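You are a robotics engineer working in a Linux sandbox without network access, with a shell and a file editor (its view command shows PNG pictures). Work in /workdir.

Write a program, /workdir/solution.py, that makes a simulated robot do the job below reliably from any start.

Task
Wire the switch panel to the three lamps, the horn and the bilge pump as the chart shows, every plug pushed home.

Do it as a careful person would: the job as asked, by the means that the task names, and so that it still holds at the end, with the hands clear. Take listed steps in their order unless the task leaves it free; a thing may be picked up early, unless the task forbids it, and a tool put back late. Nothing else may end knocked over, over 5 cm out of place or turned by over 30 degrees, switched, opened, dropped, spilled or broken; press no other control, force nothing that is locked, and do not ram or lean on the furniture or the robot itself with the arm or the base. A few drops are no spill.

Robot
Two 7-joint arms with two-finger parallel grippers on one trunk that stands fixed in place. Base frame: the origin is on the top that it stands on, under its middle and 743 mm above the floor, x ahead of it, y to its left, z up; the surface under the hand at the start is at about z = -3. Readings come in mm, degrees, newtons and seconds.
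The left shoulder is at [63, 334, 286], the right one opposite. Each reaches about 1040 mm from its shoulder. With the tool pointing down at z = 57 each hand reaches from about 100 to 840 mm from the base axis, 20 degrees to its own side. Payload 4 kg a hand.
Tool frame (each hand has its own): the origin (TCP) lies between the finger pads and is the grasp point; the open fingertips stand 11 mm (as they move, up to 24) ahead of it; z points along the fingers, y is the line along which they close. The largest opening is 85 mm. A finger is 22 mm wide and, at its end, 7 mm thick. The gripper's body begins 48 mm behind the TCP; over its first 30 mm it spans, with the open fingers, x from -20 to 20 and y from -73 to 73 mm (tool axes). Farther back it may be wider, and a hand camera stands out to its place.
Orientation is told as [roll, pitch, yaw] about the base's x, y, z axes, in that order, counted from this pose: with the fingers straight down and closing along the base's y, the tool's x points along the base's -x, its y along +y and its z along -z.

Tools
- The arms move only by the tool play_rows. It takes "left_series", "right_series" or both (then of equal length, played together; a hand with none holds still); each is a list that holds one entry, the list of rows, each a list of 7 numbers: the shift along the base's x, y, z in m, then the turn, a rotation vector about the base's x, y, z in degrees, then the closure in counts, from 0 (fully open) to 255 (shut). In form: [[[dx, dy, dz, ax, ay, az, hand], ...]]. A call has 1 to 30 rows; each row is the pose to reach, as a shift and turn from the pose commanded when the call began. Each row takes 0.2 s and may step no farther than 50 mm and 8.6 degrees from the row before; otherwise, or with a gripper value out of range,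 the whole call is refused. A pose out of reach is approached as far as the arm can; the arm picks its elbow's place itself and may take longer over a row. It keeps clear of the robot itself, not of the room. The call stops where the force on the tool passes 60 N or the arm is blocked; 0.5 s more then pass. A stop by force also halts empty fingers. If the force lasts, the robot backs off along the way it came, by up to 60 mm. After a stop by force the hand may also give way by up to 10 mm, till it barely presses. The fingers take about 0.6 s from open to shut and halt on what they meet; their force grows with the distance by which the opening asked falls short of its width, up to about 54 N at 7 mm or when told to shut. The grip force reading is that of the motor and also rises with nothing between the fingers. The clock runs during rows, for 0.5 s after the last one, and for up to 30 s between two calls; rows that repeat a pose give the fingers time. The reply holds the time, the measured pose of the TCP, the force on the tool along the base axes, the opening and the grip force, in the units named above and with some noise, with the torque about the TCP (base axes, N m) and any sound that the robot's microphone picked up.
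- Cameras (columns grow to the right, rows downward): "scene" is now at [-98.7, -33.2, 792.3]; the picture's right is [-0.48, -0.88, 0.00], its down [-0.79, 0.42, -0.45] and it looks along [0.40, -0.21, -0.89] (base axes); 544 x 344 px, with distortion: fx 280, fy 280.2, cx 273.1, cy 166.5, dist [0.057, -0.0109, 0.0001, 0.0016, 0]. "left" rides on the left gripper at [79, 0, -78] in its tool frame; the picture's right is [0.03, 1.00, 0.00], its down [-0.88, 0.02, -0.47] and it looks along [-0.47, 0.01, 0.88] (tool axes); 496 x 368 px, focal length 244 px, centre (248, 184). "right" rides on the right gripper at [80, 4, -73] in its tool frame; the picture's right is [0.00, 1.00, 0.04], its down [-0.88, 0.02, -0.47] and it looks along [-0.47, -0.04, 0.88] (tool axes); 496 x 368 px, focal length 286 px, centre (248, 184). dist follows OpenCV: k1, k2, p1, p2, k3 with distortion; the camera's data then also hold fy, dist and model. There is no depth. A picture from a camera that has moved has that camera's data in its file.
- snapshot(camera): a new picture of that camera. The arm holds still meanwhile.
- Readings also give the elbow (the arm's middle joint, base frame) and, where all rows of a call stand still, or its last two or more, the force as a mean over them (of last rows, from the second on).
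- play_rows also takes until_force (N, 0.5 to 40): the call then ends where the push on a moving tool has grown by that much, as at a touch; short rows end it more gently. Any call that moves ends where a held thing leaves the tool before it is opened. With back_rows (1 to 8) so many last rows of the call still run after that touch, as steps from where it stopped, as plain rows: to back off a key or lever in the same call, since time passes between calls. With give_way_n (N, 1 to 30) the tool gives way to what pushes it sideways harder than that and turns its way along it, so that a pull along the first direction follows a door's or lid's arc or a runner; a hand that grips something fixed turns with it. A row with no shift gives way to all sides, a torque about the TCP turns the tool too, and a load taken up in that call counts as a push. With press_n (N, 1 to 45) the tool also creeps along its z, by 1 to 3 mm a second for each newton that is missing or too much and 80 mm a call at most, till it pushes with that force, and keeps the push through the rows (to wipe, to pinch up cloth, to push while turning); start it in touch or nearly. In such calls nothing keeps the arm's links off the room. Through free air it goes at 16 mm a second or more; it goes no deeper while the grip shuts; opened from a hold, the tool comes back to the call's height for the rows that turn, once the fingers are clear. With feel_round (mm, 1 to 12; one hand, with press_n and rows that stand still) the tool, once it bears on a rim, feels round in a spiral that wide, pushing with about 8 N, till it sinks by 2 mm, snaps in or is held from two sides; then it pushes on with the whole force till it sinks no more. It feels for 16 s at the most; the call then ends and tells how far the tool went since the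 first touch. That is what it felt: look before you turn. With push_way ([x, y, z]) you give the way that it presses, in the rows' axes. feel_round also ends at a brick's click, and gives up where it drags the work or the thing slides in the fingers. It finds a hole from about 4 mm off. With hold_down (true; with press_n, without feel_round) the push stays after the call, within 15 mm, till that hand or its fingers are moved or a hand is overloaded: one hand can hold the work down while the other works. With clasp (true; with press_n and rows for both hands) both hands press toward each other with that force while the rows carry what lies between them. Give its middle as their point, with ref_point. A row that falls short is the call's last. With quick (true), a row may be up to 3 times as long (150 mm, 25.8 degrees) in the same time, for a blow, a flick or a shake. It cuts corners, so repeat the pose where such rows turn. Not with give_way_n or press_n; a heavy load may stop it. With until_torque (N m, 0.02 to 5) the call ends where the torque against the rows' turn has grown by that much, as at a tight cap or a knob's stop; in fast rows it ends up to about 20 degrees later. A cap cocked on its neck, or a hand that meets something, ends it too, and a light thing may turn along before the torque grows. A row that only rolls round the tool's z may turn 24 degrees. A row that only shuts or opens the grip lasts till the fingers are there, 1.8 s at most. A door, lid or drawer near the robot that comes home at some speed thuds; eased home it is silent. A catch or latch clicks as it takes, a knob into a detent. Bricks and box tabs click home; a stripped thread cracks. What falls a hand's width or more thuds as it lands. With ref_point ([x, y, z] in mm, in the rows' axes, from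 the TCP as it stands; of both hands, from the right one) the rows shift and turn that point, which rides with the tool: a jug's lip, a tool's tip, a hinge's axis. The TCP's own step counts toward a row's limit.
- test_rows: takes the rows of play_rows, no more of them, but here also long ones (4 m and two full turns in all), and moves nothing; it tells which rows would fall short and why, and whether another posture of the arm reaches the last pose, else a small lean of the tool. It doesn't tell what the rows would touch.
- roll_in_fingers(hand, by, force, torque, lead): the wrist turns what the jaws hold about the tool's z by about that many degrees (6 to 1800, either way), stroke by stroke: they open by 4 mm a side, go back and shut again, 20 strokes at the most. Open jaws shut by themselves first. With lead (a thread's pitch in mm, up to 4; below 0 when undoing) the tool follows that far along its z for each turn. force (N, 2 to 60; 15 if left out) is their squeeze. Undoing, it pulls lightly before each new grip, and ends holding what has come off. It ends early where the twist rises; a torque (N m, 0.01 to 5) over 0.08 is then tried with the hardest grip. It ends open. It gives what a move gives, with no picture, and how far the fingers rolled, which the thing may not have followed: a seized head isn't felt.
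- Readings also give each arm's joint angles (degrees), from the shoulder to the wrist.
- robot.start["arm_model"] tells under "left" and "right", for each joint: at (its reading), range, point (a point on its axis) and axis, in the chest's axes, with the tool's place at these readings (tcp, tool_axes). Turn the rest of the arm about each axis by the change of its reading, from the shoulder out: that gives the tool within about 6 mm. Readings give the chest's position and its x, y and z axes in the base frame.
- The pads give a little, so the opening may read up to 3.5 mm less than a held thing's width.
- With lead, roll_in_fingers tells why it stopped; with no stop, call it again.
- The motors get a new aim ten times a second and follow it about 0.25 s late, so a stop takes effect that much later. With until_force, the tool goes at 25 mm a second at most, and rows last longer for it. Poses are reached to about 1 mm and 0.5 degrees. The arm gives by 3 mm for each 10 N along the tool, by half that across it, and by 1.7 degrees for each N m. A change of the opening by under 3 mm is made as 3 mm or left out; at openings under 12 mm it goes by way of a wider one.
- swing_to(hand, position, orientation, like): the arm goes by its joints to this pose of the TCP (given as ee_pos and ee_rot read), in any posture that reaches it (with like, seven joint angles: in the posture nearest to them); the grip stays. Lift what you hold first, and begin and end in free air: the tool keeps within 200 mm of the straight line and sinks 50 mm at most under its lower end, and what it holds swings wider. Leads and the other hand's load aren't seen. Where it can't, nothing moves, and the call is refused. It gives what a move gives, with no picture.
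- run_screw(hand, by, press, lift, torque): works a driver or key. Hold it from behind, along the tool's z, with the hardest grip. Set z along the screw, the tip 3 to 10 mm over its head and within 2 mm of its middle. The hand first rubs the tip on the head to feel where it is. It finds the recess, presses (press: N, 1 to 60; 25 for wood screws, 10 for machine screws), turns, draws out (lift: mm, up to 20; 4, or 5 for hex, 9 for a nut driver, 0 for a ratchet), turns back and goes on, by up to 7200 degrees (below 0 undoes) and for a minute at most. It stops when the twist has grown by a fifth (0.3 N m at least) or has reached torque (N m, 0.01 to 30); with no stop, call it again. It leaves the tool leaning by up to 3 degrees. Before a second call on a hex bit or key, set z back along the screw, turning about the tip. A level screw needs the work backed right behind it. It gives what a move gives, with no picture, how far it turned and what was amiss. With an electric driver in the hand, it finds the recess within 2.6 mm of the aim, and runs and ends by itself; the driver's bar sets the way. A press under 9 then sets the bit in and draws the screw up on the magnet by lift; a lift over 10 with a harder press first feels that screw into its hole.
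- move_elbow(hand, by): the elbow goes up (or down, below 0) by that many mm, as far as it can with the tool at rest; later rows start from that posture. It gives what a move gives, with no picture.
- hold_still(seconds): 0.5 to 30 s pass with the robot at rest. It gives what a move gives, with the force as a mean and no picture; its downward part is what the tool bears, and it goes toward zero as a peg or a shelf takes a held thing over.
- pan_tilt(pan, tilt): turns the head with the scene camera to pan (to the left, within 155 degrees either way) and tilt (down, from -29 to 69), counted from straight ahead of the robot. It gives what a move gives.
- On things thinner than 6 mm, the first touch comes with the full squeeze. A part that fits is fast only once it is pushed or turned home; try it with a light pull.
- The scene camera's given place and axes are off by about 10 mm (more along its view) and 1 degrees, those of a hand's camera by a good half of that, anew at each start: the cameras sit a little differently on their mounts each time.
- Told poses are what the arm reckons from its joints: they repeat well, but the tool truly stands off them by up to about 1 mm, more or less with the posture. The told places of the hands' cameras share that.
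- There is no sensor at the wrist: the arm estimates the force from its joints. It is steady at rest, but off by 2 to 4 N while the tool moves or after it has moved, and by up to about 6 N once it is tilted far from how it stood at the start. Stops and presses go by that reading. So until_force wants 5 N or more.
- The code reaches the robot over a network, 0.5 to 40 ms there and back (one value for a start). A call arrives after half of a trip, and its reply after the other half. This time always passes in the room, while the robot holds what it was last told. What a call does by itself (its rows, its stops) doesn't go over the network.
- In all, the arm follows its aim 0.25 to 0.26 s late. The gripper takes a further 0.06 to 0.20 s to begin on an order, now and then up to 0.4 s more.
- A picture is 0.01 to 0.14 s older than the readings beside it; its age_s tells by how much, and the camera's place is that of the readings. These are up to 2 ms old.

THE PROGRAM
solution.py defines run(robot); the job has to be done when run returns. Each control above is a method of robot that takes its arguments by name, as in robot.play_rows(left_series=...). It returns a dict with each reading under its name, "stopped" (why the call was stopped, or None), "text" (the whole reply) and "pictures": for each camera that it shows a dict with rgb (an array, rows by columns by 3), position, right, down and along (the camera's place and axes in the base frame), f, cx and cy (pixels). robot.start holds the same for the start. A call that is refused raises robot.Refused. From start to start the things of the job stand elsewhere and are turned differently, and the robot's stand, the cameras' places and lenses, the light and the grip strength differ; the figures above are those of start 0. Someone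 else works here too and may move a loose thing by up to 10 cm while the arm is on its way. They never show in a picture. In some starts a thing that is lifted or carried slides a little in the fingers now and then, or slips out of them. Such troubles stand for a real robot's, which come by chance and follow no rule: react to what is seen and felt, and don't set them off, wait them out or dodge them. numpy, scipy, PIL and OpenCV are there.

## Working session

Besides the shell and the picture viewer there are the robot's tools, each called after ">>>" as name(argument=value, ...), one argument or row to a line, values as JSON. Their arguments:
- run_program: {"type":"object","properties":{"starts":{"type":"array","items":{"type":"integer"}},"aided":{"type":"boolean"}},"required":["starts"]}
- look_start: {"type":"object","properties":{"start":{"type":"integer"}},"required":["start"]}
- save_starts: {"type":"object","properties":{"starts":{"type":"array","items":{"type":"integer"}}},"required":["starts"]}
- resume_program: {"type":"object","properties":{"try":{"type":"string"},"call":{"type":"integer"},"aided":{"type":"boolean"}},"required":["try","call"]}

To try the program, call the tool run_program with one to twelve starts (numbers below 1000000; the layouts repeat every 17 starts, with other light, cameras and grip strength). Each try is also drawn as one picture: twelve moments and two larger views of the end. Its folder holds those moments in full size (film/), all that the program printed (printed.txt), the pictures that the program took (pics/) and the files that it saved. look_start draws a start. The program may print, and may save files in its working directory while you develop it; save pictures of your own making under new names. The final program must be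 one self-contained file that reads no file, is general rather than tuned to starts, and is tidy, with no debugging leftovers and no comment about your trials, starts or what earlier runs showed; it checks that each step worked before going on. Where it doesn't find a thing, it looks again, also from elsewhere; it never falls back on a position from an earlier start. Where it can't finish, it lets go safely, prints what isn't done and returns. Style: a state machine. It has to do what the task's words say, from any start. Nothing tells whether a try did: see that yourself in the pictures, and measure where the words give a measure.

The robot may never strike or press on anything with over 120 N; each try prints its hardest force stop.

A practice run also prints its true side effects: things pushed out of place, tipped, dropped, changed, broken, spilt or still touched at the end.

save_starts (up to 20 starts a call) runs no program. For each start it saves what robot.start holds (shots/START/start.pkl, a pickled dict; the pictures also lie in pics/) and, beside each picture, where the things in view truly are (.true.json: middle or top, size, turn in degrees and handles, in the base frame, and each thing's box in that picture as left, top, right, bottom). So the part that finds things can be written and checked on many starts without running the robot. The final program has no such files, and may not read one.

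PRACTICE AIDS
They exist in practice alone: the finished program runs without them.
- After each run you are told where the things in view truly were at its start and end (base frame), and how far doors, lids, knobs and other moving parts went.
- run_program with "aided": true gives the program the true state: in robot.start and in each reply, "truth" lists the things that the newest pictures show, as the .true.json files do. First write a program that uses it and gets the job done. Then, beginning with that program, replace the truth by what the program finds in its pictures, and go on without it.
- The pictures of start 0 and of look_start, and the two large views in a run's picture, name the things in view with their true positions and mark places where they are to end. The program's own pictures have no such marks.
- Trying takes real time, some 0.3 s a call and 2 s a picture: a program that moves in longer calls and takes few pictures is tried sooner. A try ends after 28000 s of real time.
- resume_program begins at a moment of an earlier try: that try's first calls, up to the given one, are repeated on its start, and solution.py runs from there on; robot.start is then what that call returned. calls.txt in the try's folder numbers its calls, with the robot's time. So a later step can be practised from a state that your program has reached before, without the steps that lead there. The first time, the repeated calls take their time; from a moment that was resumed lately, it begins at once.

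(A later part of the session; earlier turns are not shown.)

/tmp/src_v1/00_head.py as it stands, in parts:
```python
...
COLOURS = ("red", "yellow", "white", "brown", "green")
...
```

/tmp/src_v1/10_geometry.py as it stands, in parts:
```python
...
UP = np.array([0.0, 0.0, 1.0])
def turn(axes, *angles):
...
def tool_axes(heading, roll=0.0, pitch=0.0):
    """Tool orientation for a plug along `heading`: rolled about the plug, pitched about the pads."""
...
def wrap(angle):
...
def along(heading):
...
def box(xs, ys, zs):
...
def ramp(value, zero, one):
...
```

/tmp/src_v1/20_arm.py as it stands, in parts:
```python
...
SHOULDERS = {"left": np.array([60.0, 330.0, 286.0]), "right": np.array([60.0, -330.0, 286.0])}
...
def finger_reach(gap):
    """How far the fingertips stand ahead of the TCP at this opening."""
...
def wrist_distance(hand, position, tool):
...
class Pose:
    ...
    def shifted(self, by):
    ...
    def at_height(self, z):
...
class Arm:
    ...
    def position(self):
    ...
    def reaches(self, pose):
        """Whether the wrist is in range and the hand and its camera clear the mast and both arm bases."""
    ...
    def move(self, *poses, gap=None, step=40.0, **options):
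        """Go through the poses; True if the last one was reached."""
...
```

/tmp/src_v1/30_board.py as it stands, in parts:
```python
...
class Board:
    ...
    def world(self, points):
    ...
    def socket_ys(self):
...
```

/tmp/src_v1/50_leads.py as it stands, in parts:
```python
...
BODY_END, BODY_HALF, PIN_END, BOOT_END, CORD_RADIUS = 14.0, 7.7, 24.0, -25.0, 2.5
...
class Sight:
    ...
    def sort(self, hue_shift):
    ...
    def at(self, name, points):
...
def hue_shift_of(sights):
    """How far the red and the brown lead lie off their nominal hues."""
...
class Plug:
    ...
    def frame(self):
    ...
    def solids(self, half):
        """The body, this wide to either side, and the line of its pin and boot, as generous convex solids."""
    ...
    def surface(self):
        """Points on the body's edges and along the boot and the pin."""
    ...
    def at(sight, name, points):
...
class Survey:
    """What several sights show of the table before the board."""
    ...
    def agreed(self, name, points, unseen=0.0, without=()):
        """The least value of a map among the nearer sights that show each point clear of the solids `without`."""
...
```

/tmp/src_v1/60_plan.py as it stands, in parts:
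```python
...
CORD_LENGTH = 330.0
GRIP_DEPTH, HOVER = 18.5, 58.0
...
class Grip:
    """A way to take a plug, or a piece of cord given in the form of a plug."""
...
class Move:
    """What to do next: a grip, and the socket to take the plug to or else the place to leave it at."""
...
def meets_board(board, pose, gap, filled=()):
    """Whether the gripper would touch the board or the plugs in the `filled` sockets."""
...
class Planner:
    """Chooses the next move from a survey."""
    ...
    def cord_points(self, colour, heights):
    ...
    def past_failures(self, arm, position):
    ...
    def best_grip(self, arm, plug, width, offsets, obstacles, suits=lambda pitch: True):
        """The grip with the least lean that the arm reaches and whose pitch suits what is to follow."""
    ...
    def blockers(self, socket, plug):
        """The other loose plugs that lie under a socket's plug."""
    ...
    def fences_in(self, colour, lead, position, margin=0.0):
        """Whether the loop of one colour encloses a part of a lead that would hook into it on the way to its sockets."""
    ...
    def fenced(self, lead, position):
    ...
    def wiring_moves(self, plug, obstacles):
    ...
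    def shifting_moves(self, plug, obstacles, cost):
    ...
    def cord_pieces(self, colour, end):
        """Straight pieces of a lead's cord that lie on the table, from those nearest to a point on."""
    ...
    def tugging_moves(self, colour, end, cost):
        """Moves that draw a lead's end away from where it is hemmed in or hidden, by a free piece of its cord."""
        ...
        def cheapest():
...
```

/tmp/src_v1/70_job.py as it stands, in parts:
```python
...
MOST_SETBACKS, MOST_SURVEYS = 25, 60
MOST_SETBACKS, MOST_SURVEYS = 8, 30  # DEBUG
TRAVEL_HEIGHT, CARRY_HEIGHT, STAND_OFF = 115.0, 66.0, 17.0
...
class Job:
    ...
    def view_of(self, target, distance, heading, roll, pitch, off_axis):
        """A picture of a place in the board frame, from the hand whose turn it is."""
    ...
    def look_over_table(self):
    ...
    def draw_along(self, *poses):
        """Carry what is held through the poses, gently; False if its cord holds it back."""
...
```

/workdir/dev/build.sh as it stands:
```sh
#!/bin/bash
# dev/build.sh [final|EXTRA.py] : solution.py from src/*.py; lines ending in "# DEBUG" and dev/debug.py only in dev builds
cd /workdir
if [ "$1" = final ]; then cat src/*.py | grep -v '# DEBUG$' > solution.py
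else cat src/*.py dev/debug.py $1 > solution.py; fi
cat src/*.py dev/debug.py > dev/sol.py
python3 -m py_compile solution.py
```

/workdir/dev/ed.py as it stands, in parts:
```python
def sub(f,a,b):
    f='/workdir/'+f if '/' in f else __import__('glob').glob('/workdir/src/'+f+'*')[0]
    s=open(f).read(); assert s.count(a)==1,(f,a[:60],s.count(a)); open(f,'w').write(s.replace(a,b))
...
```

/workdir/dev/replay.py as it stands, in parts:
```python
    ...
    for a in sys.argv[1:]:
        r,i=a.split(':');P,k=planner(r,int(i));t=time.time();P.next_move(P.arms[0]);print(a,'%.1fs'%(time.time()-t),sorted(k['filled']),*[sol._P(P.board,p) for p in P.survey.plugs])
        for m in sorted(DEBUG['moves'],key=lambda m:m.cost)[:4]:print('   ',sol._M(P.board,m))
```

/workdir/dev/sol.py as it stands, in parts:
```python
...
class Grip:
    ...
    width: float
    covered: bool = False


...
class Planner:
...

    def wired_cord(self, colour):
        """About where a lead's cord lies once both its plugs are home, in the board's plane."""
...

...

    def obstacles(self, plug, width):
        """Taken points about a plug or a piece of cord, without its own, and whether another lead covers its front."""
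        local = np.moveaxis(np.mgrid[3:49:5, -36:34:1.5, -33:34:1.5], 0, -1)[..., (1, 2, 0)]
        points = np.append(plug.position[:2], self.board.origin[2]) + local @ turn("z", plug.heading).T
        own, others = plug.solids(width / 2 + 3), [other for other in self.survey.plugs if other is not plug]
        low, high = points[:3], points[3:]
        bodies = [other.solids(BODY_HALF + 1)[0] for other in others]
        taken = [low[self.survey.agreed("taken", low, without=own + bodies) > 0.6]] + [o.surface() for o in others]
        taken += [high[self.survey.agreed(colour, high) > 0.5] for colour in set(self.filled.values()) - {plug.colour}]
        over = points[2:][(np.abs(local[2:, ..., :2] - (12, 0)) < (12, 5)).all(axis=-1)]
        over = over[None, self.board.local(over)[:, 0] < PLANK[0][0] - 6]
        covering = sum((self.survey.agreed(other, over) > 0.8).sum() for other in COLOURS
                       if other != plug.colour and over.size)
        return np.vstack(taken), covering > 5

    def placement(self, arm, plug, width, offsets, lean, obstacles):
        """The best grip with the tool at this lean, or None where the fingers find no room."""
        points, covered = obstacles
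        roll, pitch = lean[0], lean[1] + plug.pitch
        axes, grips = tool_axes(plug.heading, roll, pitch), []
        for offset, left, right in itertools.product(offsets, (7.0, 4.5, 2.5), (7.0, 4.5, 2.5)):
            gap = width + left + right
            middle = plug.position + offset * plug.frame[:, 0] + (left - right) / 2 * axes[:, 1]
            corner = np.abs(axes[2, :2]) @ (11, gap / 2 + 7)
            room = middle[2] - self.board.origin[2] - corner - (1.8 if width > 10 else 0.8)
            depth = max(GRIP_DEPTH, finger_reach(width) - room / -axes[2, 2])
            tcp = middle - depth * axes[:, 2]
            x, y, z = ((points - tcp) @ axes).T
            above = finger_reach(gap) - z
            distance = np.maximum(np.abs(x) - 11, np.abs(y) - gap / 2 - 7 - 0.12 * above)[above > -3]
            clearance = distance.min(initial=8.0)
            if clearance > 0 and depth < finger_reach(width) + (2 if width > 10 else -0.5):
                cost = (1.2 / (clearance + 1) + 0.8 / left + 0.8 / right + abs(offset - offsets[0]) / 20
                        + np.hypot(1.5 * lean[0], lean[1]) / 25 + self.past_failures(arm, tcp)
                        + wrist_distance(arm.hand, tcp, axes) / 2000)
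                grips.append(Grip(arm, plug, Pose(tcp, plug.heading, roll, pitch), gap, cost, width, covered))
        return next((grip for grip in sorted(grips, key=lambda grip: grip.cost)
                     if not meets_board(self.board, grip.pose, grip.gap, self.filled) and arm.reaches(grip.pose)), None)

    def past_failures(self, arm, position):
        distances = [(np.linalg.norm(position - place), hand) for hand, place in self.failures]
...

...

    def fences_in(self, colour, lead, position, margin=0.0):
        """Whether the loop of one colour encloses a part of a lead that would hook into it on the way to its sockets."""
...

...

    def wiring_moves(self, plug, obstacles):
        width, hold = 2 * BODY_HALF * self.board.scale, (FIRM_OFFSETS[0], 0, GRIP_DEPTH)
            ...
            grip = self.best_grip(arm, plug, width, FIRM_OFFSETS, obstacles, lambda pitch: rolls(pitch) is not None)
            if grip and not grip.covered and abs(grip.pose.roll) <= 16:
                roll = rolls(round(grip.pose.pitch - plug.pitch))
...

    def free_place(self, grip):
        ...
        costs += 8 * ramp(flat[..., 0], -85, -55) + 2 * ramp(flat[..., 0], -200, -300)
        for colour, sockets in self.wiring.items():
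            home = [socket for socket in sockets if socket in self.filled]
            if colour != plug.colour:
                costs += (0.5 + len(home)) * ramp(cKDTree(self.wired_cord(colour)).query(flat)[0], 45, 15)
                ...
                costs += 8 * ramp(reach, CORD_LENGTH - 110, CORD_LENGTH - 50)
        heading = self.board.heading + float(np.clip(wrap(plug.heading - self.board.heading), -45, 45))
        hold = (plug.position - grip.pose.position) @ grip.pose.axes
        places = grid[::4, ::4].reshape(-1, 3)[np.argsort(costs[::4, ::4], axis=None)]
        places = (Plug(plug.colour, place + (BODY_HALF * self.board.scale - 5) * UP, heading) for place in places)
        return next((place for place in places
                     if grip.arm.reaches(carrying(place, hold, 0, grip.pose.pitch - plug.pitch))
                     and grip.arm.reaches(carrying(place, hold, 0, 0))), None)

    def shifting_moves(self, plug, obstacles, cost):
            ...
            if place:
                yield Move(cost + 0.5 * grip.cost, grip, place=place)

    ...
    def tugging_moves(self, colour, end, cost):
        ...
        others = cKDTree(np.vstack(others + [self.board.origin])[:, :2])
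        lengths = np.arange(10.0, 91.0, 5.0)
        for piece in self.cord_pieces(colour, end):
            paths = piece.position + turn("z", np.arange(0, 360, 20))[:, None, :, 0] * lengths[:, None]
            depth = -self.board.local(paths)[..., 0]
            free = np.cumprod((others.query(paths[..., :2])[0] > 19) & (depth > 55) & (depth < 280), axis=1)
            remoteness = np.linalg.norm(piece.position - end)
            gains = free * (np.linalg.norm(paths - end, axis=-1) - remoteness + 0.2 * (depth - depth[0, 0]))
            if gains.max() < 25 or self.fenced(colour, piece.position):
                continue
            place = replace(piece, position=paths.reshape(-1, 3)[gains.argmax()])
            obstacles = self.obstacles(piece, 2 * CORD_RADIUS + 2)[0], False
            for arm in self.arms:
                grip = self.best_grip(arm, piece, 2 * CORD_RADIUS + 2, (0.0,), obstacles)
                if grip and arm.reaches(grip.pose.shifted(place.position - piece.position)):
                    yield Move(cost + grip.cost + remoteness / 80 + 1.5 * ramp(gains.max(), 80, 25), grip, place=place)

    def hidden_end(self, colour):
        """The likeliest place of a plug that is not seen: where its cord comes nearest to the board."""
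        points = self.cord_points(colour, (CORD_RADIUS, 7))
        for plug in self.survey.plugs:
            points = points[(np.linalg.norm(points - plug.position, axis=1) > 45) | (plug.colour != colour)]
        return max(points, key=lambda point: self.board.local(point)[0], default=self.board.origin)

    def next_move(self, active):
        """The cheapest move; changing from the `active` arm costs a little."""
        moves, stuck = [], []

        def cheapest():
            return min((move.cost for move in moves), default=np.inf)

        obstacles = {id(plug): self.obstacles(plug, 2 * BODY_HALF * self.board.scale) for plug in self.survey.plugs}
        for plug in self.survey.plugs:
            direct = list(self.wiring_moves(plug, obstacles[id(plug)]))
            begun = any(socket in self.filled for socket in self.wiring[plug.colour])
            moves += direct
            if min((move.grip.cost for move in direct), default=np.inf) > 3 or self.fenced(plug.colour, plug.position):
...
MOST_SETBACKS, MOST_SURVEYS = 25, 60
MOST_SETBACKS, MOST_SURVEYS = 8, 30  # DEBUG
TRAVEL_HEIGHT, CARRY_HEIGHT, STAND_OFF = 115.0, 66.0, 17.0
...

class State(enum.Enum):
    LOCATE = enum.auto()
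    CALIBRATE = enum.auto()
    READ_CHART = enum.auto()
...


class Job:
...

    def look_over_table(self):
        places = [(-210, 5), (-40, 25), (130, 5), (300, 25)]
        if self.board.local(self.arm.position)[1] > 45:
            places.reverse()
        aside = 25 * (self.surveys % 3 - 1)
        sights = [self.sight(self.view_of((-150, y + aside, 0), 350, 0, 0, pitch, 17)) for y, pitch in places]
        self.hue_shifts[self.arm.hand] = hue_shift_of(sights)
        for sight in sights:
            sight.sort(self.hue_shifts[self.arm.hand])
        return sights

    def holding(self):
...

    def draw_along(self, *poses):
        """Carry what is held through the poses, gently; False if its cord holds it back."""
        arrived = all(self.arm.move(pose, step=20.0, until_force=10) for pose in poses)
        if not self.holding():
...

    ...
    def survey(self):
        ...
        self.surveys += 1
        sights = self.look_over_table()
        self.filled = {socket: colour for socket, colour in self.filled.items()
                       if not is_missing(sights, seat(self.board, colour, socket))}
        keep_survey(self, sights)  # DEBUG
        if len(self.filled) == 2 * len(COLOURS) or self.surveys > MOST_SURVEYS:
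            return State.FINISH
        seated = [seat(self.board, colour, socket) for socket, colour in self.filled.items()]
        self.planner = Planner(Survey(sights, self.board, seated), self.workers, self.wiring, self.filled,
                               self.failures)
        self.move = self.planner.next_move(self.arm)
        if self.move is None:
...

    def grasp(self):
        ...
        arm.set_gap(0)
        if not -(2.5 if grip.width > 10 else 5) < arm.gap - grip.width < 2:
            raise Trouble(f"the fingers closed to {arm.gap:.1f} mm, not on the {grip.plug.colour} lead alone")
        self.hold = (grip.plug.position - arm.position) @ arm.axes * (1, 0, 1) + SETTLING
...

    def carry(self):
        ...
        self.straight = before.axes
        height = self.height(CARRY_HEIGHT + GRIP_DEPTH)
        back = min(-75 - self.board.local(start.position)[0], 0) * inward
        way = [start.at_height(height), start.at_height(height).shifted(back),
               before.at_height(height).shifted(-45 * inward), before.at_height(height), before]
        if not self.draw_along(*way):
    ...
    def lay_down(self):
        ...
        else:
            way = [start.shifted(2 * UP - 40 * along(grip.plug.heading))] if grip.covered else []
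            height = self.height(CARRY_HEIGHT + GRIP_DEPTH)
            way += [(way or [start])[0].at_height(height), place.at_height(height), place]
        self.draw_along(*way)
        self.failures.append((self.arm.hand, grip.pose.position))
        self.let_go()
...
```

View /workdir/view/sv.png

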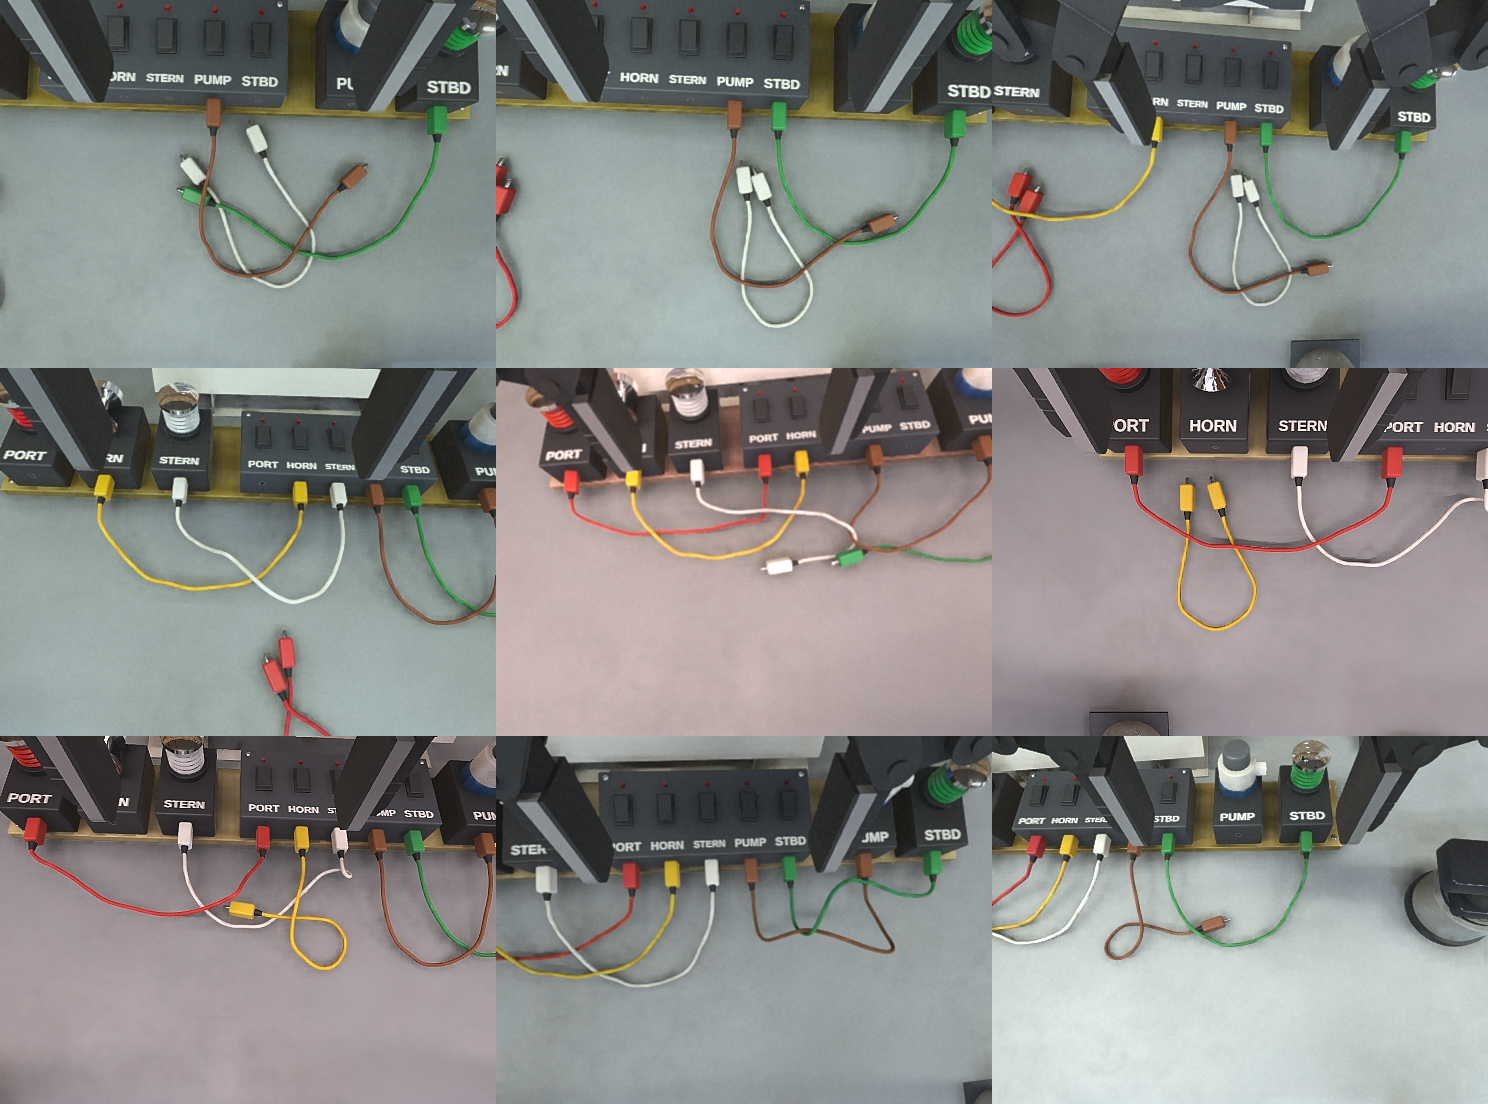

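```bash
cd /workdir && mkdir -p old && cp -r /tmp/src_v1 old/v1
python3 - <<'E'
import sys;sys.path.insert(0,'dev')
from ed import sub,cut
cut('60','    def obstacles(','    def past_failures(','''    def obstacles(self, plug, width):
        """Points about a plug or a piece of cord: those the fingers must miss, and cords that they may press on."""
        local = np.moveaxis(np.mgrid[3:49:5, -36:34:1.5, -33:34:1.5], 0, -1)[..., (1, 2, 0)]
        points = np.append(plug.position[:2], self.board.origin[2]) + local @ turn("z", plug.heading).T
        others = [other for other in self.survey.plugs if other is not plug]
        known = plug.solids(width / 2 + 3) + [other.solids(BODY_HALF + 1)[0] for other in others]
        low, high = points[:3], points[3:]
        cords = [low[self.survey.agreed("taken", low, without=known) > 0.6]]
        cords += [high[self.survey.agreed(colour, high) > 0.5] for colour in set(self.filled.values()) - {plug.colour}]
        hard = [np.zeros((0, 3))] + [other.surface() for other in others]
        return np.vstack(hard if width > 10 else hard + cords), np.vstack(cords)

    def covered(self, plug):
        """Whether another lead's cord runs over a plug."""
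        top = plug.world(box(np.arange(-12, 13, 1.5), np.arange(-4.5, 5, 1.5), (BODY_HALF,)))
        over = top + np.arange(2, 30, 4)[:, None, None] * UP
        return any((self.survey.agreed(colour, over) > 0.7).sum() > 5
                   and any((sight.at(colour, top[None]) > 0.8).sum() > 5 for sight in self.survey.sights)
                   for colour in COLOURS if colour != plug.colour)

    def placement(self, arm, plug, width, offsets, lean, obstacles):
        """The best grip with the tool at this lean, or None where the fingers find no room."""
        roll, pitch = lean[0], lean[1] + plug.pitch
        axes, grips = tool_axes(plug.heading, roll, pitch), []
        floors = (1.8, 2 * CORD_RADIUS + 0.6) if width > 10 else (0.8,)

        def clearance(points, tcp, gap):
            x, y, z = ((points - tcp) @ axes).T
            above = finger_reach(gap) - z
            return np.maximum(np.abs(x) - 11, np.abs(y) - gap / 2 - 7 - 0.12 * above)[above > -3].min(initial=8.0)

        for offset, left, right in itertools.product(offsets, (7.0, 4.5, 2.5), (7.0, 4.5, 2.5)):
            gap = width + left + right
            middle = plug.position + offset * plug.frame[:, 0] + (left - right) / 2 * axes[:, 1]
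            room = middle[2] - self.board.origin[2] - np.abs(axes[2, :2]) @ (11, gap / 2 + 7)
            depths = [max(GRIP_DEPTH, finger_reach(width) + (room - floor) / axes[2, 2]) for floor in floors]
            hard, soft = (clearance(points, middle - depths[0] * axes[:, 2], gap) for points in obstacles)
            depth = depths[-1 if soft < 1 else 0]
            tcp = middle - depth * axes[:, 2]
            if hard > 0 and depth < finger_reach(width) + (2 if width > 10 else -0.5):
                cost = (1.2 / (hard + 1) + 0.7 * ramp(soft, 4, -8) + 0.8 / left + 0.8 / right
                        + abs(offset - offsets[0]) / 15 + np.hypot(1.5 * lean[0], lean[1]) / 25
                        + self.past_failures(arm, tcp) + wrist_distance(arm.hand, tcp, axes) / 2000)
                grips.append(Grip(arm, plug, Pose(tcp, plug.heading, roll, pitch), gap, cost, width))
        return next((grip for grip in sorted(grips, key=lambda grip: grip.cost)
                     if not meets_board(self.board, grip.pose, grip.gap, self.filled) and arm.reaches(grip.pose)), None)

''')
sub('60','''    covered: bool = False
''','')
cut('60','    def fences_in(','    def wiring_moves(','''    def loops_round(self, position, margin=0.0):
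        """The colours of the wired leads whose loops enclose a point."""
        place, loops = self.board.local(position)[:2].tolist(), set()
        for colour in COLOURS:
            if self.count(colour) == 2 and self.loop_depth(colour, place) > -margin:
                loops.add(colour)
        return loops

    def loop_depth(self, colour, place):
        """How far a place in the board's plane lies inside the loop that a lead makes once it is wired."""
        cord = self.wired_cord(colour)
        outline = np.vstack([cord, cord[[-1, 0]] * (0, 1)]).astype(np.float32)
        return cv2.pointPolygonTest(outline, tuple(place), True)

    def would_hook(self, plug, socket):
        """Whether taking a lead's first plug to this socket would wind its cord round a loop that lies over it."""
        ys = self.board.socket_ys()
        loops = [self.loops_round(end.position) for end in self.survey.plugs if end.colour == plug.colour]
        for colour in set.union(*loops) if self.count(plug.colour) == 0 else ():
            low, high = np.sort(ys[list(self.wiring[colour])])
            stays_in = colour in set.intersection(*loops) and low < ys[socket] < high
            side = np.sign(self.board.local(plug.position)[1] - (low + high) / 2)
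            stays_out = colour not in self.loops_round(plug.position) and side * (2 * ys[socket] - low - high) > high - low
            if not (stays_in or stays_out):
                return True
        return False

    def order_cost(self, plug, socket):
        """How much it hinders the rest of the job to take this plug to this socket now."""
        ys = self.board.socket_ys()
        twin = sum(self.wiring[plug.colour]) - socket
        cost = 8.0 * len(self.blockers(socket, plug))
        if twin in self.filled:
            return cost - 6
        side = np.sign(ys[socket] - ys[twin])
        for other in self.survey.plugs:
            place = self.board.local(other.position)[:2]
            if other.colour != plug.colour:
                cramped = min(np.linalg.norm((other.position - base)[:2]) for base in SHOULDERS.values()) < 340
                cost += (0.4 + 0.5 * cramped) * ramp(self.loop_depth(plug.colour, place), -35, -10)
            elif other is not plug:
                ahead = plug.frame[:, 0] + other.frame[:, 0] + 0.5 * along(self.board.heading)
                on_the_left = np.cross(ahead, plug.position - other.position)[2]
                cost += 2.0 * ramp(on_the_left * side, 20, -20) + 5.0 * ramp((ys[socket] - place[1]) * side, 130, 20)
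        hindering = [other for other in self.blockers(twin, plug) if other.colour != plug.colour]
        return cost + 2.0 * len(hindering) + 8.0 * self.would_hook(plug, socket)

''')
sub('60','''    def wired_cord(self, colour):''','''    def count(self, colour):
        """How many of a lead's plugs are home."""
        return list(self.filled.values()).count(colour)

    def wired_cord(self, colour):''')
sub('60','''        place, loops = self.board.local(position)[:2].tolist(), set()
        for colour in COLOURS:
            if self.count(colour) == 2 and self.loop_depth(colour, place) > -margin:
                loops.add(colour)
        return loops
''','''        place = self.board.local(position)[:2]
        return {colour for colour in COLOURS if self.count(colour) == 2 and self.loop_depth(colour, place) > 0}
''')
sub('60','def loops_round(self, position, margin=0.0)','def loops_round(self, position)')
sub('60','if grip and not grip.covered and abs','if grip and abs')
sub('60','''        for colour, sockets in self.wiring.items():
            home = [''','''        heading = self.board.heading + float(np.clip(wrap(plug.heading - self.board.heading), -45, 45))
        for twin in self.survey.plugs:
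            if twin.colour == plug.colour and 10 < np.linalg.norm(twin.position - plug.position) < 40:
                away = plug.frame[:, 1] * np.sign((plug.position - twin.position) @ plug.frame[:, 1])
                costs += 5 * ramp((grid - plug.position) @ away, 130, 0)
        for colour, sockets in self.wiring.items():
            home = [''')
sub('60','''        heading = self.board.heading + float(np.clip(wrap(plug.heading - self.board.heading), -45, 45))
        hold = (''','''        hold = (''')
sub('60','lengths = np.arange(10.0, 91.0, 5.0)','lengths = np.arange(10.0, 91.0 if self.count(colour) else 151.0, 5.0)')
sub('60','(depth < 280)','(depth < 320)')
sub('60','''            remoteness = np.linalg.norm(piece.position - end)
            gains = free * (np.linalg.norm(paths - end, axis=-1) - remoteness + 0.2 * (depth - depth[0, 0]))
            if gains.max() < 25 or self.fenced(colour, piece.position):
                continue
            place = replace(piece, position=paths.reshape(-1, 3)[gains.argmax()])
            obstacles = self.obstacles(piece, 2 * CORD_RADIUS + 2)[0], False
            for arm in self.arms:
                grip = self.best_grip(arm, piece, 2 * CORD_RADIUS + 2, (0.0,), obstacles)
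                if grip and arm.reaches(grip.pose.shifted(place.position - piece.position)):
                    yield Move(cost + grip.cost + remoteness / 80 + 1.5 * ramp(gains.max(), 80, 25), grip, place=place)
''','''            remoteness = np.linalg.norm(piece.position - end)
            gains = free * (np.linalg.norm(paths - end, axis=-1) - remoteness + depth - depth[:, 0].mean()) / 2
            gains = (np.minimum(gains, wanted) - 0.05 * lengths).ravel()
            if gains.max() < 20 or self.count(colour) == 0 and self.loops_round(piece.position):
                continue
            places = paths.reshape(-1, 3)
            obstacles = self.obstacles(piece, 2 * CORD_RADIUS + 2)
            for arm in self.arms:
                grip = self.best_grip(arm, piece, 2 * CORD_RADIUS + 2, (0.0,), obstacles)
                for index in np.argsort(-gains)[:(gains >= 20).sum()] if grip else ():
                    if arm.reaches(grip.pose.shifted(places[index] - piece.position)):
                        yield Move(cost + grip.cost + remoteness / 100 + 2 * (1 - gains[index] / wanted), grip,
                                   place=replace(piece, position=places[index]))
                        break
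''')
sub('60','''        for piece in self.cord_pieces(colour, end):
''','''        wanted = np.clip(self.board.local(end)[0] + 215, 50, lengths[-1])
        for piece in self.cord_pieces(colour, end):
''')
cut('60','''        for plug in self.survey.plugs:
            direct = list(''','''        for colour, sockets in self.wiring.items():
            known =''','''        for plug in self.survey.plugs:
            begun, covered = self.count(plug.colour) > 0, self.covered(plug)
            buried = covered or not begun and bool(self.loops_round(plug.position))
            direct = [] if covered else list(self.wiring_moves(plug, obstacles[id(plug)]))
            moves += direct
            if buried or min((move.grip.cost for move in direct), default=np.inf) > 3:
                stuck.append((plug, buried, -2.5 if begun else 3.5))
            elif begun:
                stuck += [(other, self.covered(other) or self.loops_round(other.position), -2.5)
                          for other in self.blockers(direct[0].socket, plug)]
        for plug, buried, cost in stuck:
            if cost < cheapest() and not buried:
                moves += self.shifting_moves(plug, obstacles[id(plug)], cost)
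            if cost + 1.5 < cheapest():
                moves += self.tugging_moves(plug.colour, plug.world(np.array([BOOT_END, 0, 0])), cost + 0.5)
''')
sub('60','''        for colour, sockets in self.wiring.items():
            known = sum(plug.colour == colour for plug in self.survey.plugs) + len(set(sockets) & set(self.filled))
''','''        for colour in COLOURS:
            known = sum(plug.colour == colour for plug in self.survey.plugs) + self.count(colour)
''')
sub('60','yield Move(cost + 0.5 * grip.cost, grip, place=place)','yield Move(cost + 0.7 * grip.cost, grip, place=place)')
sub('70','''            way = [start.shifted(2 * UP - 40 * along(grip.plug.heading))] if grip.covered else []
            height = self.height(CARRY_HEIGHT + GRIP_DEPTH)
            way += [(way or [start])[0].at_height(height), place.at_height(height), place]
        self.draw_along(*way)
''','''            height = self.height(CARRY_HEIGHT + GRIP_DEPTH)
            way = [start.at_height(height), place.at_height(height), place]
        self.draw_along(*way, step=20.0 if grip.width < 10 else 2.5)
''')
sub('70','def draw_along(self, *poses):','def draw_along(self, *poses, step=20.0):')
sub('70','step=20.0, until_force=10','step=step, until_force=10')
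sub('70','''        if not -(2.5 if grip.width > 10 else 5) < arm.gap - grip.width < 2:
''','''        # A plug that lies on an edge is held across its diagonal.
        if not (0.85 * grip.width < arm.gap < 1.5 * grip.width if grip.width > 10 else 2 < arm.gap < 11):
''')
sub('70','''    def look_over_table(self):
        places = [(-210, 5), (-40, 25), (130, 5), (300, 25)]
        if self.board.local(self.arm.position)[1] > 45:
            places.reverse()
        aside = 25 * (self.surveys % 3 - 1)
        sights = [self.sight(self.view_of((-150, y + aside, 0), 350, 0, 0, pitch, 17)) for y, pitch in places]
        self.hue_shifts[self.arm.hand] = hue_shift_of(sights)
        for sight in sights:
            sight.sort(self.hue_shifts[self.arm.hand])
        return sights
''','''    def look_over_table(self, places):
        aside = 25 * (self.surveys % 3 - 1)
        places = places[::-1] if self.board.local(self.arm.position)[1] > 45 else places
        return [self.sight(self.view_of((x, y + aside, 0), 350, 0, 0, pitch, 17)) for x, y, pitch in places]
''')
sub('70','''        sights = self.look_over_table()
''','''        sights = self.look_over_table(TABLE_VIEWS)
        self.hue_shifts[self.arm.hand] = hue_shift_of(sights)
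        for sight in sights:
            sight.sort(self.hue_shifts[self.arm.hand])
''')
sub('70','''        keep_survey(self, sights)  # DEBUG
        if len(self.filled) == 2 * len(COLOURS) or self.surveys > MOST_SURVEYS:
''','''        if len(self.filled) == 2 * len(COLOURS) or self.surveys > MOST_SURVEYS:
            keep_survey(self, sights)  # DEBUG
''')
sub('70','''        self.planner = Planner(Survey(sights, self.board, seated), self.workers, self.wiring, self.filled,
                               self.failures)
''','''        survey = Survey(sights, self.board, seated)
        if len(survey.plugs + seated) < 2 * len(COLOURS):
            survey = Survey(sights + self.look_over_table(MORE_VIEWS), self.board, seated)
        keep_survey(self, survey.sights)  # DEBUG
        self.planner = Planner(survey, self.workers, self.wiring, self.filled, self.failures)
''')
sub('70','''

class State(''','''# Views of the table before the board, and more for when a plug is not found: x, y, pitch.
TABLE_VIEWS = ((-150, -210, 5), (-150, -40, 25), (-150, 130, 5), (-150, 300, 25))
MORE_VIEWS = ((-170, -330, 25), (-260, -120, 25), (-260, 45, 35), (-260, 210, 25), (-170, 420, 15))


class State(''')
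sub('70','8, 30  # DEBUG','10, 32  # DEBUG')
E
dev/build.sh; sed -i 's/\[:4\]:print/[:2]:print/; s/,\*\[sol._P(P.board,p) for p in P.survey.plugs\])/,len(P.survey.plugs))/' dev/replay.py; python3 dev/replay.py 015_start0:0 015_start0:6 015_start0:11 015_start0:21 015_start10:8 015_start10:12 015_start2:9 015_start14:0 015_start6:0
cat > /tmp/t.py <<'E'
import sys; sys.path.insert(0,'dev')
from replay import *
for r in ('015_start2','015_start6'):
    P,k=planner(r,-1)
    print([(c,int(np.percentile(P.board.local(P.cord_points(c,(3,)))[:,0],2)),int(P.wired_cord(c)[:,0].min())) for c in COLOURS])
E
python3 /tmp/t.py
```

```text
015_start0:0 0.4s [] 10
[('red', -108, -91), ('yellow', -129, -129), ('white', -137, -152), ('brown', -149, -169), ('green', -154, -152)]
[('red', -106, -95), ('yellow', -134, -130), ('white', -352, -152), ('brown', -168, -169), ('green', -160, -154)]Traceback (most recent call last):
  File "/workdir/dev/replay.py", line 15, in <module>
    for m in sorted(DEBUG['moves'],key=lambda m:m.cost)[:2]:print('   ',sol._M(P.board,m))
                                                                        ~~~~~~^^^^^^^^^^^
  File "/workdir/dev/sol.py", line 1697, in _M
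    return (f"{m.cost:.1f} {g.arm.hand[0]} {_P(b, g.plug)} w{g.width:.0f} a{(g.pose.position + 20 * g.pose.axes[:, 2] - g.plug.position) @ g.plug.frame[:, 0]:.0f} g{g.gap:.0f} r{g.pose.roll:.0f} p{g.pose.pitch:.0f} c{g.cost:.1f}{' cov' * int(g.covered)} -> "
                                                                                                                                                                                                                                                  ^^^^^^^^^
AttributeError: 'Grip' object has no attribute 'covered'
```

```bash
cd /workdir && sed -i "s/{' cov' \* int(g.covered)}//" dev/debug.py; python3 - <<'E'
import sys;sys.path.insert(0,'dev')
from ed import sub,cut
sub('60','''        sag = np.sqrt(max(2 * (CORD_LENGTH / np.pi) ** 2 - half ** 2, 0))
''','''        sag = 0.8 * np.sqrt(max((CORD_LENGTH / 2) ** 2 - half ** 2, 0))
''')
E
dev/build.sh; python3 dev/replay.py 015_start0:0 015_start0:6 015_start0:11 015_start0:21 015_start10:8 015_start10:12 015_start2:9 015_start14:0
```

```text
015_start0:0 0.4s [] 10
    2.7 r b(-125,-224,8 h-8 p0 L0.85) w15 a-4 g27 r-4 p5 c1.3 -> 3
    2.8 l b(-125,-224,8 h-8 p0 L0.85) w15 a-4 g29 r-4 p0 c1.4 -> 3
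015_start0:6 0.3s [3, 4, 9] 7
    -4.5 r b(-128,-220,8 h-67 p0 L0.89) w15 a-4 g27 r-4 p5 c1.5 -> 8
    -4.2 l b(-128,-220,8 h-67 p0 L0.89) w15 a-4 g27 r0 p-5 c1.6 -> 8
015_start0:11 0.2s [1, 3, 4, 6, 9] 5
    -4.9 l b(-197,-176,8 h-80 p0 L0.89) w15 a-4 g29 r0 p0 c0.7 -> 8
015_start0:21 0.8s [1, 2, 3, 4, 6, 7, 8, 9] 2
    4.9 r r(-199,68,8 h4 p0 L0.88) w15 a14 g29 r0 p0 c2.0 -> r(-166,-28,8 h4 p0 L0.00)
    4.9 l r(-199,68,8 h4 p0 L0.88) w15 a14 g29 r0 p0 c2.1 -> r(-182,-60,8 h4 p0 L0.00)
015_start10:8 1.9s [0, 2, 3, 4, 5, 7, 8, 9] 2
    5.3 r y(-124,326,2 h-10 p0 L0.00) w7 a0 g21 r0 p0 c0.7 -> y(-263,268,2 h-10 p0 L0.00)
    5.4 r y(-138,328,2 h-9 p0 L0.00) w7 a0 g21 r0 p0 c0.7 -> y(-271,272,2 h-9 p0 L0.00)
015_start10:12 0.0s [0, 1, 2, 3, 4, 5, 7, 8, 9] 1
    -4.9 l y(-102,122,12 h77 p0 L0.84) w16 a-4 g27 r0 p0 c1.1 -> 6
    -4.9 r y(-102,122,12 h77 p0 L0.84) w16 a-4 g27 r0 p0 c1.1 -> 6
015_start2:9 0.0s [0, 1, 2, 3, 4, 5, 6, 7, 9] 1
    -5.0 l b(-123,-160,8 h-69 p0 L0.73) w15 a-4 g27 r0 p0 c1.0 -> 8
015_start14:0 0.2s [] 10
    1.2 l b(-63,-180,8 h7 p0 L0.84) w16 a-4 g30 r0 p0 c0.6 -> 3
    1.7 l r(-96,158,8 h32 p0 L0.87) w16 a-4 g30 r0 p0 c0.7 -> 5
```

>>> run_program(
  starts=[0,3,5,7,8,9],
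  aided=true,
)

```text
start 0: the program ran to its end; ended at 1175 s after 759 calls; force stops 0; side effects: none; picture: runs/016_start0/film.png
truly, at the start (base frame, mm): red lead middle [218.0, 86.0, 3.0]; red plug middle [300.0, 69.0, 5.0], turned -107.0 degrees; red plug middle [324.0, 80.0, 6.0], turned -110.0 degrees; yellow lead middle [231.0, 151.0, 2.0]; yellow plug middle [301.0, 213.0, 5.0], turned -70.0 degrees; yellow plug middle [326.0, 199.0, 5.0], turned -46.0 degrees; white lead middle [271.0, -248.0, 0.0]; white plug middle [338.0, -158.0, 5.0], turned -50.0 degrees; white plug middle [377.0, -232.0, 5.0], turned -67.0 degrees; brown lead middle [220.0, -387.0, 0.0]; brown plug middle [290.0, -361.0, 5.0], turned -97.0 degrees; brown plug middle [337.0, -364.0, 5.0], turned -70.0 degrees; green lead middle [271.0, -63.0, 0.0]; green plug middle [373.0, -19.0, 5.0], turned -80.0 degrees; green plug middle [372.0, -102.0, 5.0], turned -97.0 degrees; wiring chart middle [653.0, -85.0, 141.0], turned -88.0 degrees
truly, at the end (base frame, mm): red lead middle [337.0, 99.0, 30.0]; red plug middle [395.0, -41.0, 34.0], turned -93.0 degrees; red plug middle [394.0, 238.0, 34.0], turned -89.0 degrees; yellow lead middle [352.0, 45.0, 32.0]; yellow plug middle [396.0, -88.0, 33.0], turned -92.0 degrees; yellow plug middle [395.0, 149.0, 33.0], turned 90.0 degrees; white lead middle [330.0, -66.0, 25.0]; white plug middle [397.0, -136.0, 33.0], turned -91.0 degrees; white plug middle [395.0, 58.0, 32.0], turned -88.0 degrees; brown lead middle [326.0, -208.0, 26.0]; brown plug middle [395.0, -183.0, 32.0], turned -91.0 degrees; brown plug middle [398.0, -330.0, 33.0], turned -93.0 degrees; green lead middle [306.0, -330.0, 28.0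]; green plug middle [398.0, -230.0, 34.0], turned -89.0 degrees; green plug middle [400.0, -426.0, 34.0], turned -91.0 degrees
All five leads are wired.

start 3: the program ran to its end; ended at 717 s after 475 calls; force stops 0; side effects: none; picture: runs/016_start3/film.png
truly, at the start (base frame, mm): red lead middle [139.0, 136.0, -5.0]; red plug middle [264.0, 148.0, 0.0], turned -96.0 degrees; red plug middle [183.0, 21.0, 0.0], turned -142.0 degrees; yellow lead middle [272.0, 64.0, -5.0]; yellow plug middle [352.0, 147.0, 0.0], turned -51.0 degrees; yellow plug middle [370.0, 77.0, 0.0], turned -60.0 degrees; white lead middle [160.0, -172.0, -5.0]; white plug middle [270.0, -137.0, 0.0], turned -87.0 degrees; white plug middle [256.0, -214.0, 0.0], turned -85.0 degrees; brown lead middle [265.0, -317.0, -4.0]; brown plug middle [333.0, -243.0, 0.0], turned -65.0 degrees; brown plug middle [381.0, -306.0, 0.0], turned -86.0 degrees; green lead middle [262.0, 17.0, -2.0]; green plug middle [370.0, 8.0, 0.0], turned -103.0 degrees; green plug middle [352.0, -29.0, 0.0], turned -99.0 degrees; wiring chart middle [638.0, -38.0, 146.0], turned -85.0 degrees
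truly, at the end (base frame, mm): red lead middle [304.0, 142.0, 15.0]; red plug middle [369.0, 286.0, 30.0], turned -84.0 degrees; red plug middle [383.0, 12.0, 30.0], turned -88.0 degrees; yellow lead middle [305.0, 88.0, 12.0]; yellow plug middle [374.0, 197.0, 30.0], turned -87.0 degrees; yellow plug middle [384.0, -38.0, 31.0], turned -88.0 degrees; white lead middle [290.0, 8.0, 14.0]; white plug middle [378.0, 107.0, 29.0], turned -87.0 degrees; white plug middle [388.0, -87.0, 30.0], turned -87.0 degrees; brown lead middle [295.0, -214.0, 12.0]; brown plug middle [390.0, -137.0, 30.0], turned -86.0 degrees; brown plug middle [397.0, -282.0, 30.0], turned -89.0 degrees; green lead middle [303.0, -284.0, 14.0]; green plug middle [393.0, -187.0, 30.0], turned -86.0 degrees; green plug middle [402.0, -376.0, 30.0], turned -89.0 degrees
All five leads are wired.

start 5: the program ran to its end; ended at 748 s after 476 calls; force stops 0; side effects: none; picture: runs/016_start5/film.png
truly, at the start (base frame, mm): red lead middle [170.0, 22.0, -5.0]; red plug middle [233.0, 111.0, -1.0], turned -55.0 degrees; red plug middle [266.0, 58.0, -1.0], turned -42.0 degrees; yellow lead middle [238.0, 119.0, -6.0]; yellow plug middle [325.0, 181.0, -1.0], turned -72.0 degrees; yellow plug middle [345.0, 120.0, -1.0], turned -72.0 degrees; white lead middle [268.0, -133.0, -4.0]; white plug middle [379.0, -114.0, -1.0], turned -95.0 degrees; white plug middle [359.0, -182.0, -1.0], turned -98.0 degrees; brown lead middle [292.0, -318.0, -6.0]; brown plug middle [398.0, -306.0, -1.0], turned -92.0 degrees; brown plug middle [387.0, -337.0, -1.0], turned -85.0 degrees; green lead middle [266.0, -101.0, -4.0]; green plug middle [318.0, -12.0, -1.0], turned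 -51.0 degrees; green plug middle [369.0, -57.0, -1.0], turned -52.0 degrees; wiring chart middle [655.0, 50.0, 156.0], turned -72.0 degrees
truly, at the end (base frame, mm): red lead middle [287.0, 174.0, 13.0]; red plug middle [318.0, 327.0, 28.0], turned -74.0 degrees; red plug middle [389.0, 57.0, 28.0], turned -76.0 degrees; yellow lead middle [291.0, 103.0, 11.0]; yellow plug middle [341.0, 239.0, 28.0], turned -74.0 degrees; yellow plug middle [401.0, 11.0, 28.0], turned -76.0 degrees; white lead middle [300.0, 35.0, 10.0]; white plug middle [364.0, 153.0, 28.0], turned -75.0 degrees; white plug middle [412.0, -36.0, 28.0], turned -76.0 degrees; brown lead middle [349.0, -177.0, 9.0]; brown plug middle [425.0, -82.0, 28.0], turned -74.0 degrees; brown plug middle [462.0, -224.0, 28.0], turned -76.0 degrees; green lead middle [371.0, -241.0, 8.0]; green plug middle [437.0, -129.0, 27.0], turned -74.0 degrees; green plug middle [485.0, -315.0, 28.0], turned -79.0 degrees
All five leads are wired.

start 7: the program ran to its end; ended at 1186 s after 870 calls; force stops 0; side effects: none; picture: runs/016_start7/film.png
truly, at the start (base frame, mm): red lead middle [275.0, 178.0, 0.0]; red plug middle [362.0, 149.0, 2.0], turned -133.0 degrees; red plug middle [347.0, 85.0, 2.0], turned -127.0 degrees; yellow lead middle [292.0, 272.0, -1.0]; yellow plug middle [394.0, 303.0, 2.0], turned -94.0 degrees; yellow plug middle [392.0, 238.0, 2.0], turned -88.0 degrees; white lead middle [253.0, -54.0, -1.0]; white plug middle [357.0, -105.0, 2.0], turned -128.0 degrees; white plug middle [305.0, -129.0, 2.0], turned -122.0 degrees; brown lead middle [241.0, -189.0, -2.0]; brown plug middle [338.0, -242.0, 2.0], turned -143.0 degrees; brown plug middle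 [269.0, -297.0, 2.0], turned -143.0 degrees; green lead middle [242.0, -22.0, -1.0]; green plug middle [317.0, 42.0, 2.0], turned -73.0 degrees; green plug middle [357.0, -18.0, 2.0], turned -72.0 degrees; wiring chart middle [677.0, -85.0, 141.0], turned -103.0 degrees
truly, at the end (base frame, mm): red lead middle [328.0, 169.0, 1.0]; red plug middle [416.0, 242.0, 4.0], turned -102.0 degrees; red plug middle [428.0, 69.0, 3.0], turned -98.0 degrees; yellow lead middle [383.0, 133.0, 18.0]; yellow plug middle [486.0, 235.0, 30.0], turned -100.0 degrees; yellow plug middle [444.0, 1.0, 30.0], turned -102.0 degrees; white lead middle [362.0, 66.0, 12.0]; white plug middle [469.0, 145.0, 30.0], turned -97.0 degrees; white plug middle [435.0, -45.0, 30.0], turned -102.0 degrees; brown lead middle [319.0, -148.0, 13.0]; brown plug middle [427.0, -91.0, 30.0], turned -100.0 degrees; brown plug middle [401.0, -238.0, 30.0], turned -100.0 degrees; green lead middle [312.0, -216.0, 22.0]; green plug middle [385.0, -331.0, 30.0], turned -100.0 degrees; green plug middle [418.0, -137.0, 29.0], turned 177.0 degrees
Not wired: red. Last setback: the fingers closed to 1.1 mm, not on the red lead alone.

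start 8: the program ran to its end; ended at 720 s after 426 calls; force stops 0; side effects: none; picture: runs/016_start8/film.png
truly, at the start (base frame, mm): red lead middle [237.0, 158.0, 2.0]; red plug middle [345.0, 177.0, 6.0], turned -96.0 degrees; red plug middle [330.0, 137.0, 6.0], turned -73.0 degrees; yellow lead middle [281.0, 330.0, 2.0]; yellow plug middle [372.0, 378.0, 6.0], turned -86.0 degrees; yellow plug middle [393.0, 284.0, 6.0], turned -102.0 degrees; white lead middle [134.0, -113.0, 2.0]; white plug middle [221.0, -55.0, 6.0], turned -80.0 degrees; white plug middle [247.0, -124.0, 6.0], turned -79.0 degrees; brown lead middle [234.0, -294.0, 2.0]; brown plug middle [278.0, -188.0, 6.0], turned -24.0 degrees; brown plug middle [341.0, -269.0, 6.0], turned -56.0 degrees; green lead middle [296.0, 30.0, 2.0]; green plug middle [367.0, 2.0, 6.0], turned -105.0 degrees; green plug middle [369.0, -66.0, 6.0], turned -102.0 degrees; wiring chart middle [651.0, 68.0, 144.0], turned -94.0 degrees
truly, at the end (base frame, mm): red lead middle [338.0, 253.0, 21.0]; red plug middle [420.0, 386.0, 36.0], turned -93.0 degrees; red plug middle [398.0, 110.0, 35.0], turned -98.0 degrees; yellow lead middle [322.0, 186.0, 16.0]; yellow plug middle [413.0, 296.0, 36.0], turned -94.0 degrees; yellow plug middle [394.0, 61.0, 36.0], turned -96.0 degrees; white lead middle [306.0, 118.0, 19.0]; white plug middle [406.0, 207.0, 36.0], turned -94.0 degrees; white plug middle [389.0, 13.0, 35.0], turned -96.0 degrees; brown lead middle [284.0, -100.0, 16.0]; brown plug middle [386.0, -36.0, 35.0], turned -93.0 degrees; brown plug middle [375.0, -182.0, 35.0], turned -95.0 degrees; green lead middle [304.0, -182.0, 27.0]; green plug middle [367.0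, -276.0, 35.0], turned -96.0 degrees; green plug middle [382.0, -85.0, 36.0], turned -92.0 degrees
All five leads are wired.

start 9: the program ran to its end; ended at 622 s after 399 calls; force stops 0; side effects: none; picture: runs/016_start9/film.png
truly, at the start (base frame, mm): red lead middle [291.0, 88.0, -3.0]; red plug middle [367.0, 175.0, 2.0], turned -55.0 degrees; red plug middle [388.0, 109.0, 2.0], turned -55.0 degrees; yellow lead middle [183.0, 219.0, -3.0]; yellow plug middle [250.0, 307.0, 2.0], turned -55.0 degrees; yellow plug middle [288.0, 241.0, 2.0], turned -54.0 degrees; white lead middle [287.0, -100.0, -3.0]; white plug middle [394.0, -89.0, 2.0], turned -101.0 degrees; white plug middle [381.0, -152.0, 2.0], turned -101.0 degrees; brown lead middle [205.0, -196.0, -3.0]; brown plug middle [307.0, -177.0, 2.0], turned -106.0 degrees; brown plug middle [304.0, -247.0, 2.0], turned -102.0 degrees; green lead middle [234.0, -28.0, -1.0]; green plug middle [323.0, 30.0, 2.0], turned -74.0 degrees; green plug middle [342.0, -30.0, 2.0], turned -76.0 degrees; wiring chart middle [654.0, -14.0, 146.0], turned -88.0 degrees
truly, at the end (base frame, mm): red lead middle [334.0, 228.0, 16.0]; red plug middle [401.0, 368.0, 31.0], turned -88.0 degrees; red plug middle [406.0, 91.0, 31.0], turned -90.0 degrees; yellow lead middle [322.0, 158.0, 13.0]; yellow plug middle [403.0, 278.0, 30.0], turned -88.0 degrees; yellow plug middle [407.0, 42.0, 31.0], turned -89.0 degrees; white lead middle [314.0, 89.0, 13.0]; white plug middle [404.0, 188.0, 30.0], turned -88.0 degrees; white plug middle [408.0, -7.0, 32.0], turned -89.0 degrees; brown lead middle [313.0, -133.0, 13.0]; brown plug middle [409.0, -56.0, 31.0], turned -89.0 degrees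; brown plug middle [412.0, -202.0, 31.0], turned -89.0 degrees; green lead middle [320.0, -202.0, 12.0]; green plug middle [410.0, -104.0, 31.0], turned -89.0 degrees; green plug middle [413.0, -297.0, 31.0], turned -89.0 degrees
All five leads are wired.
```

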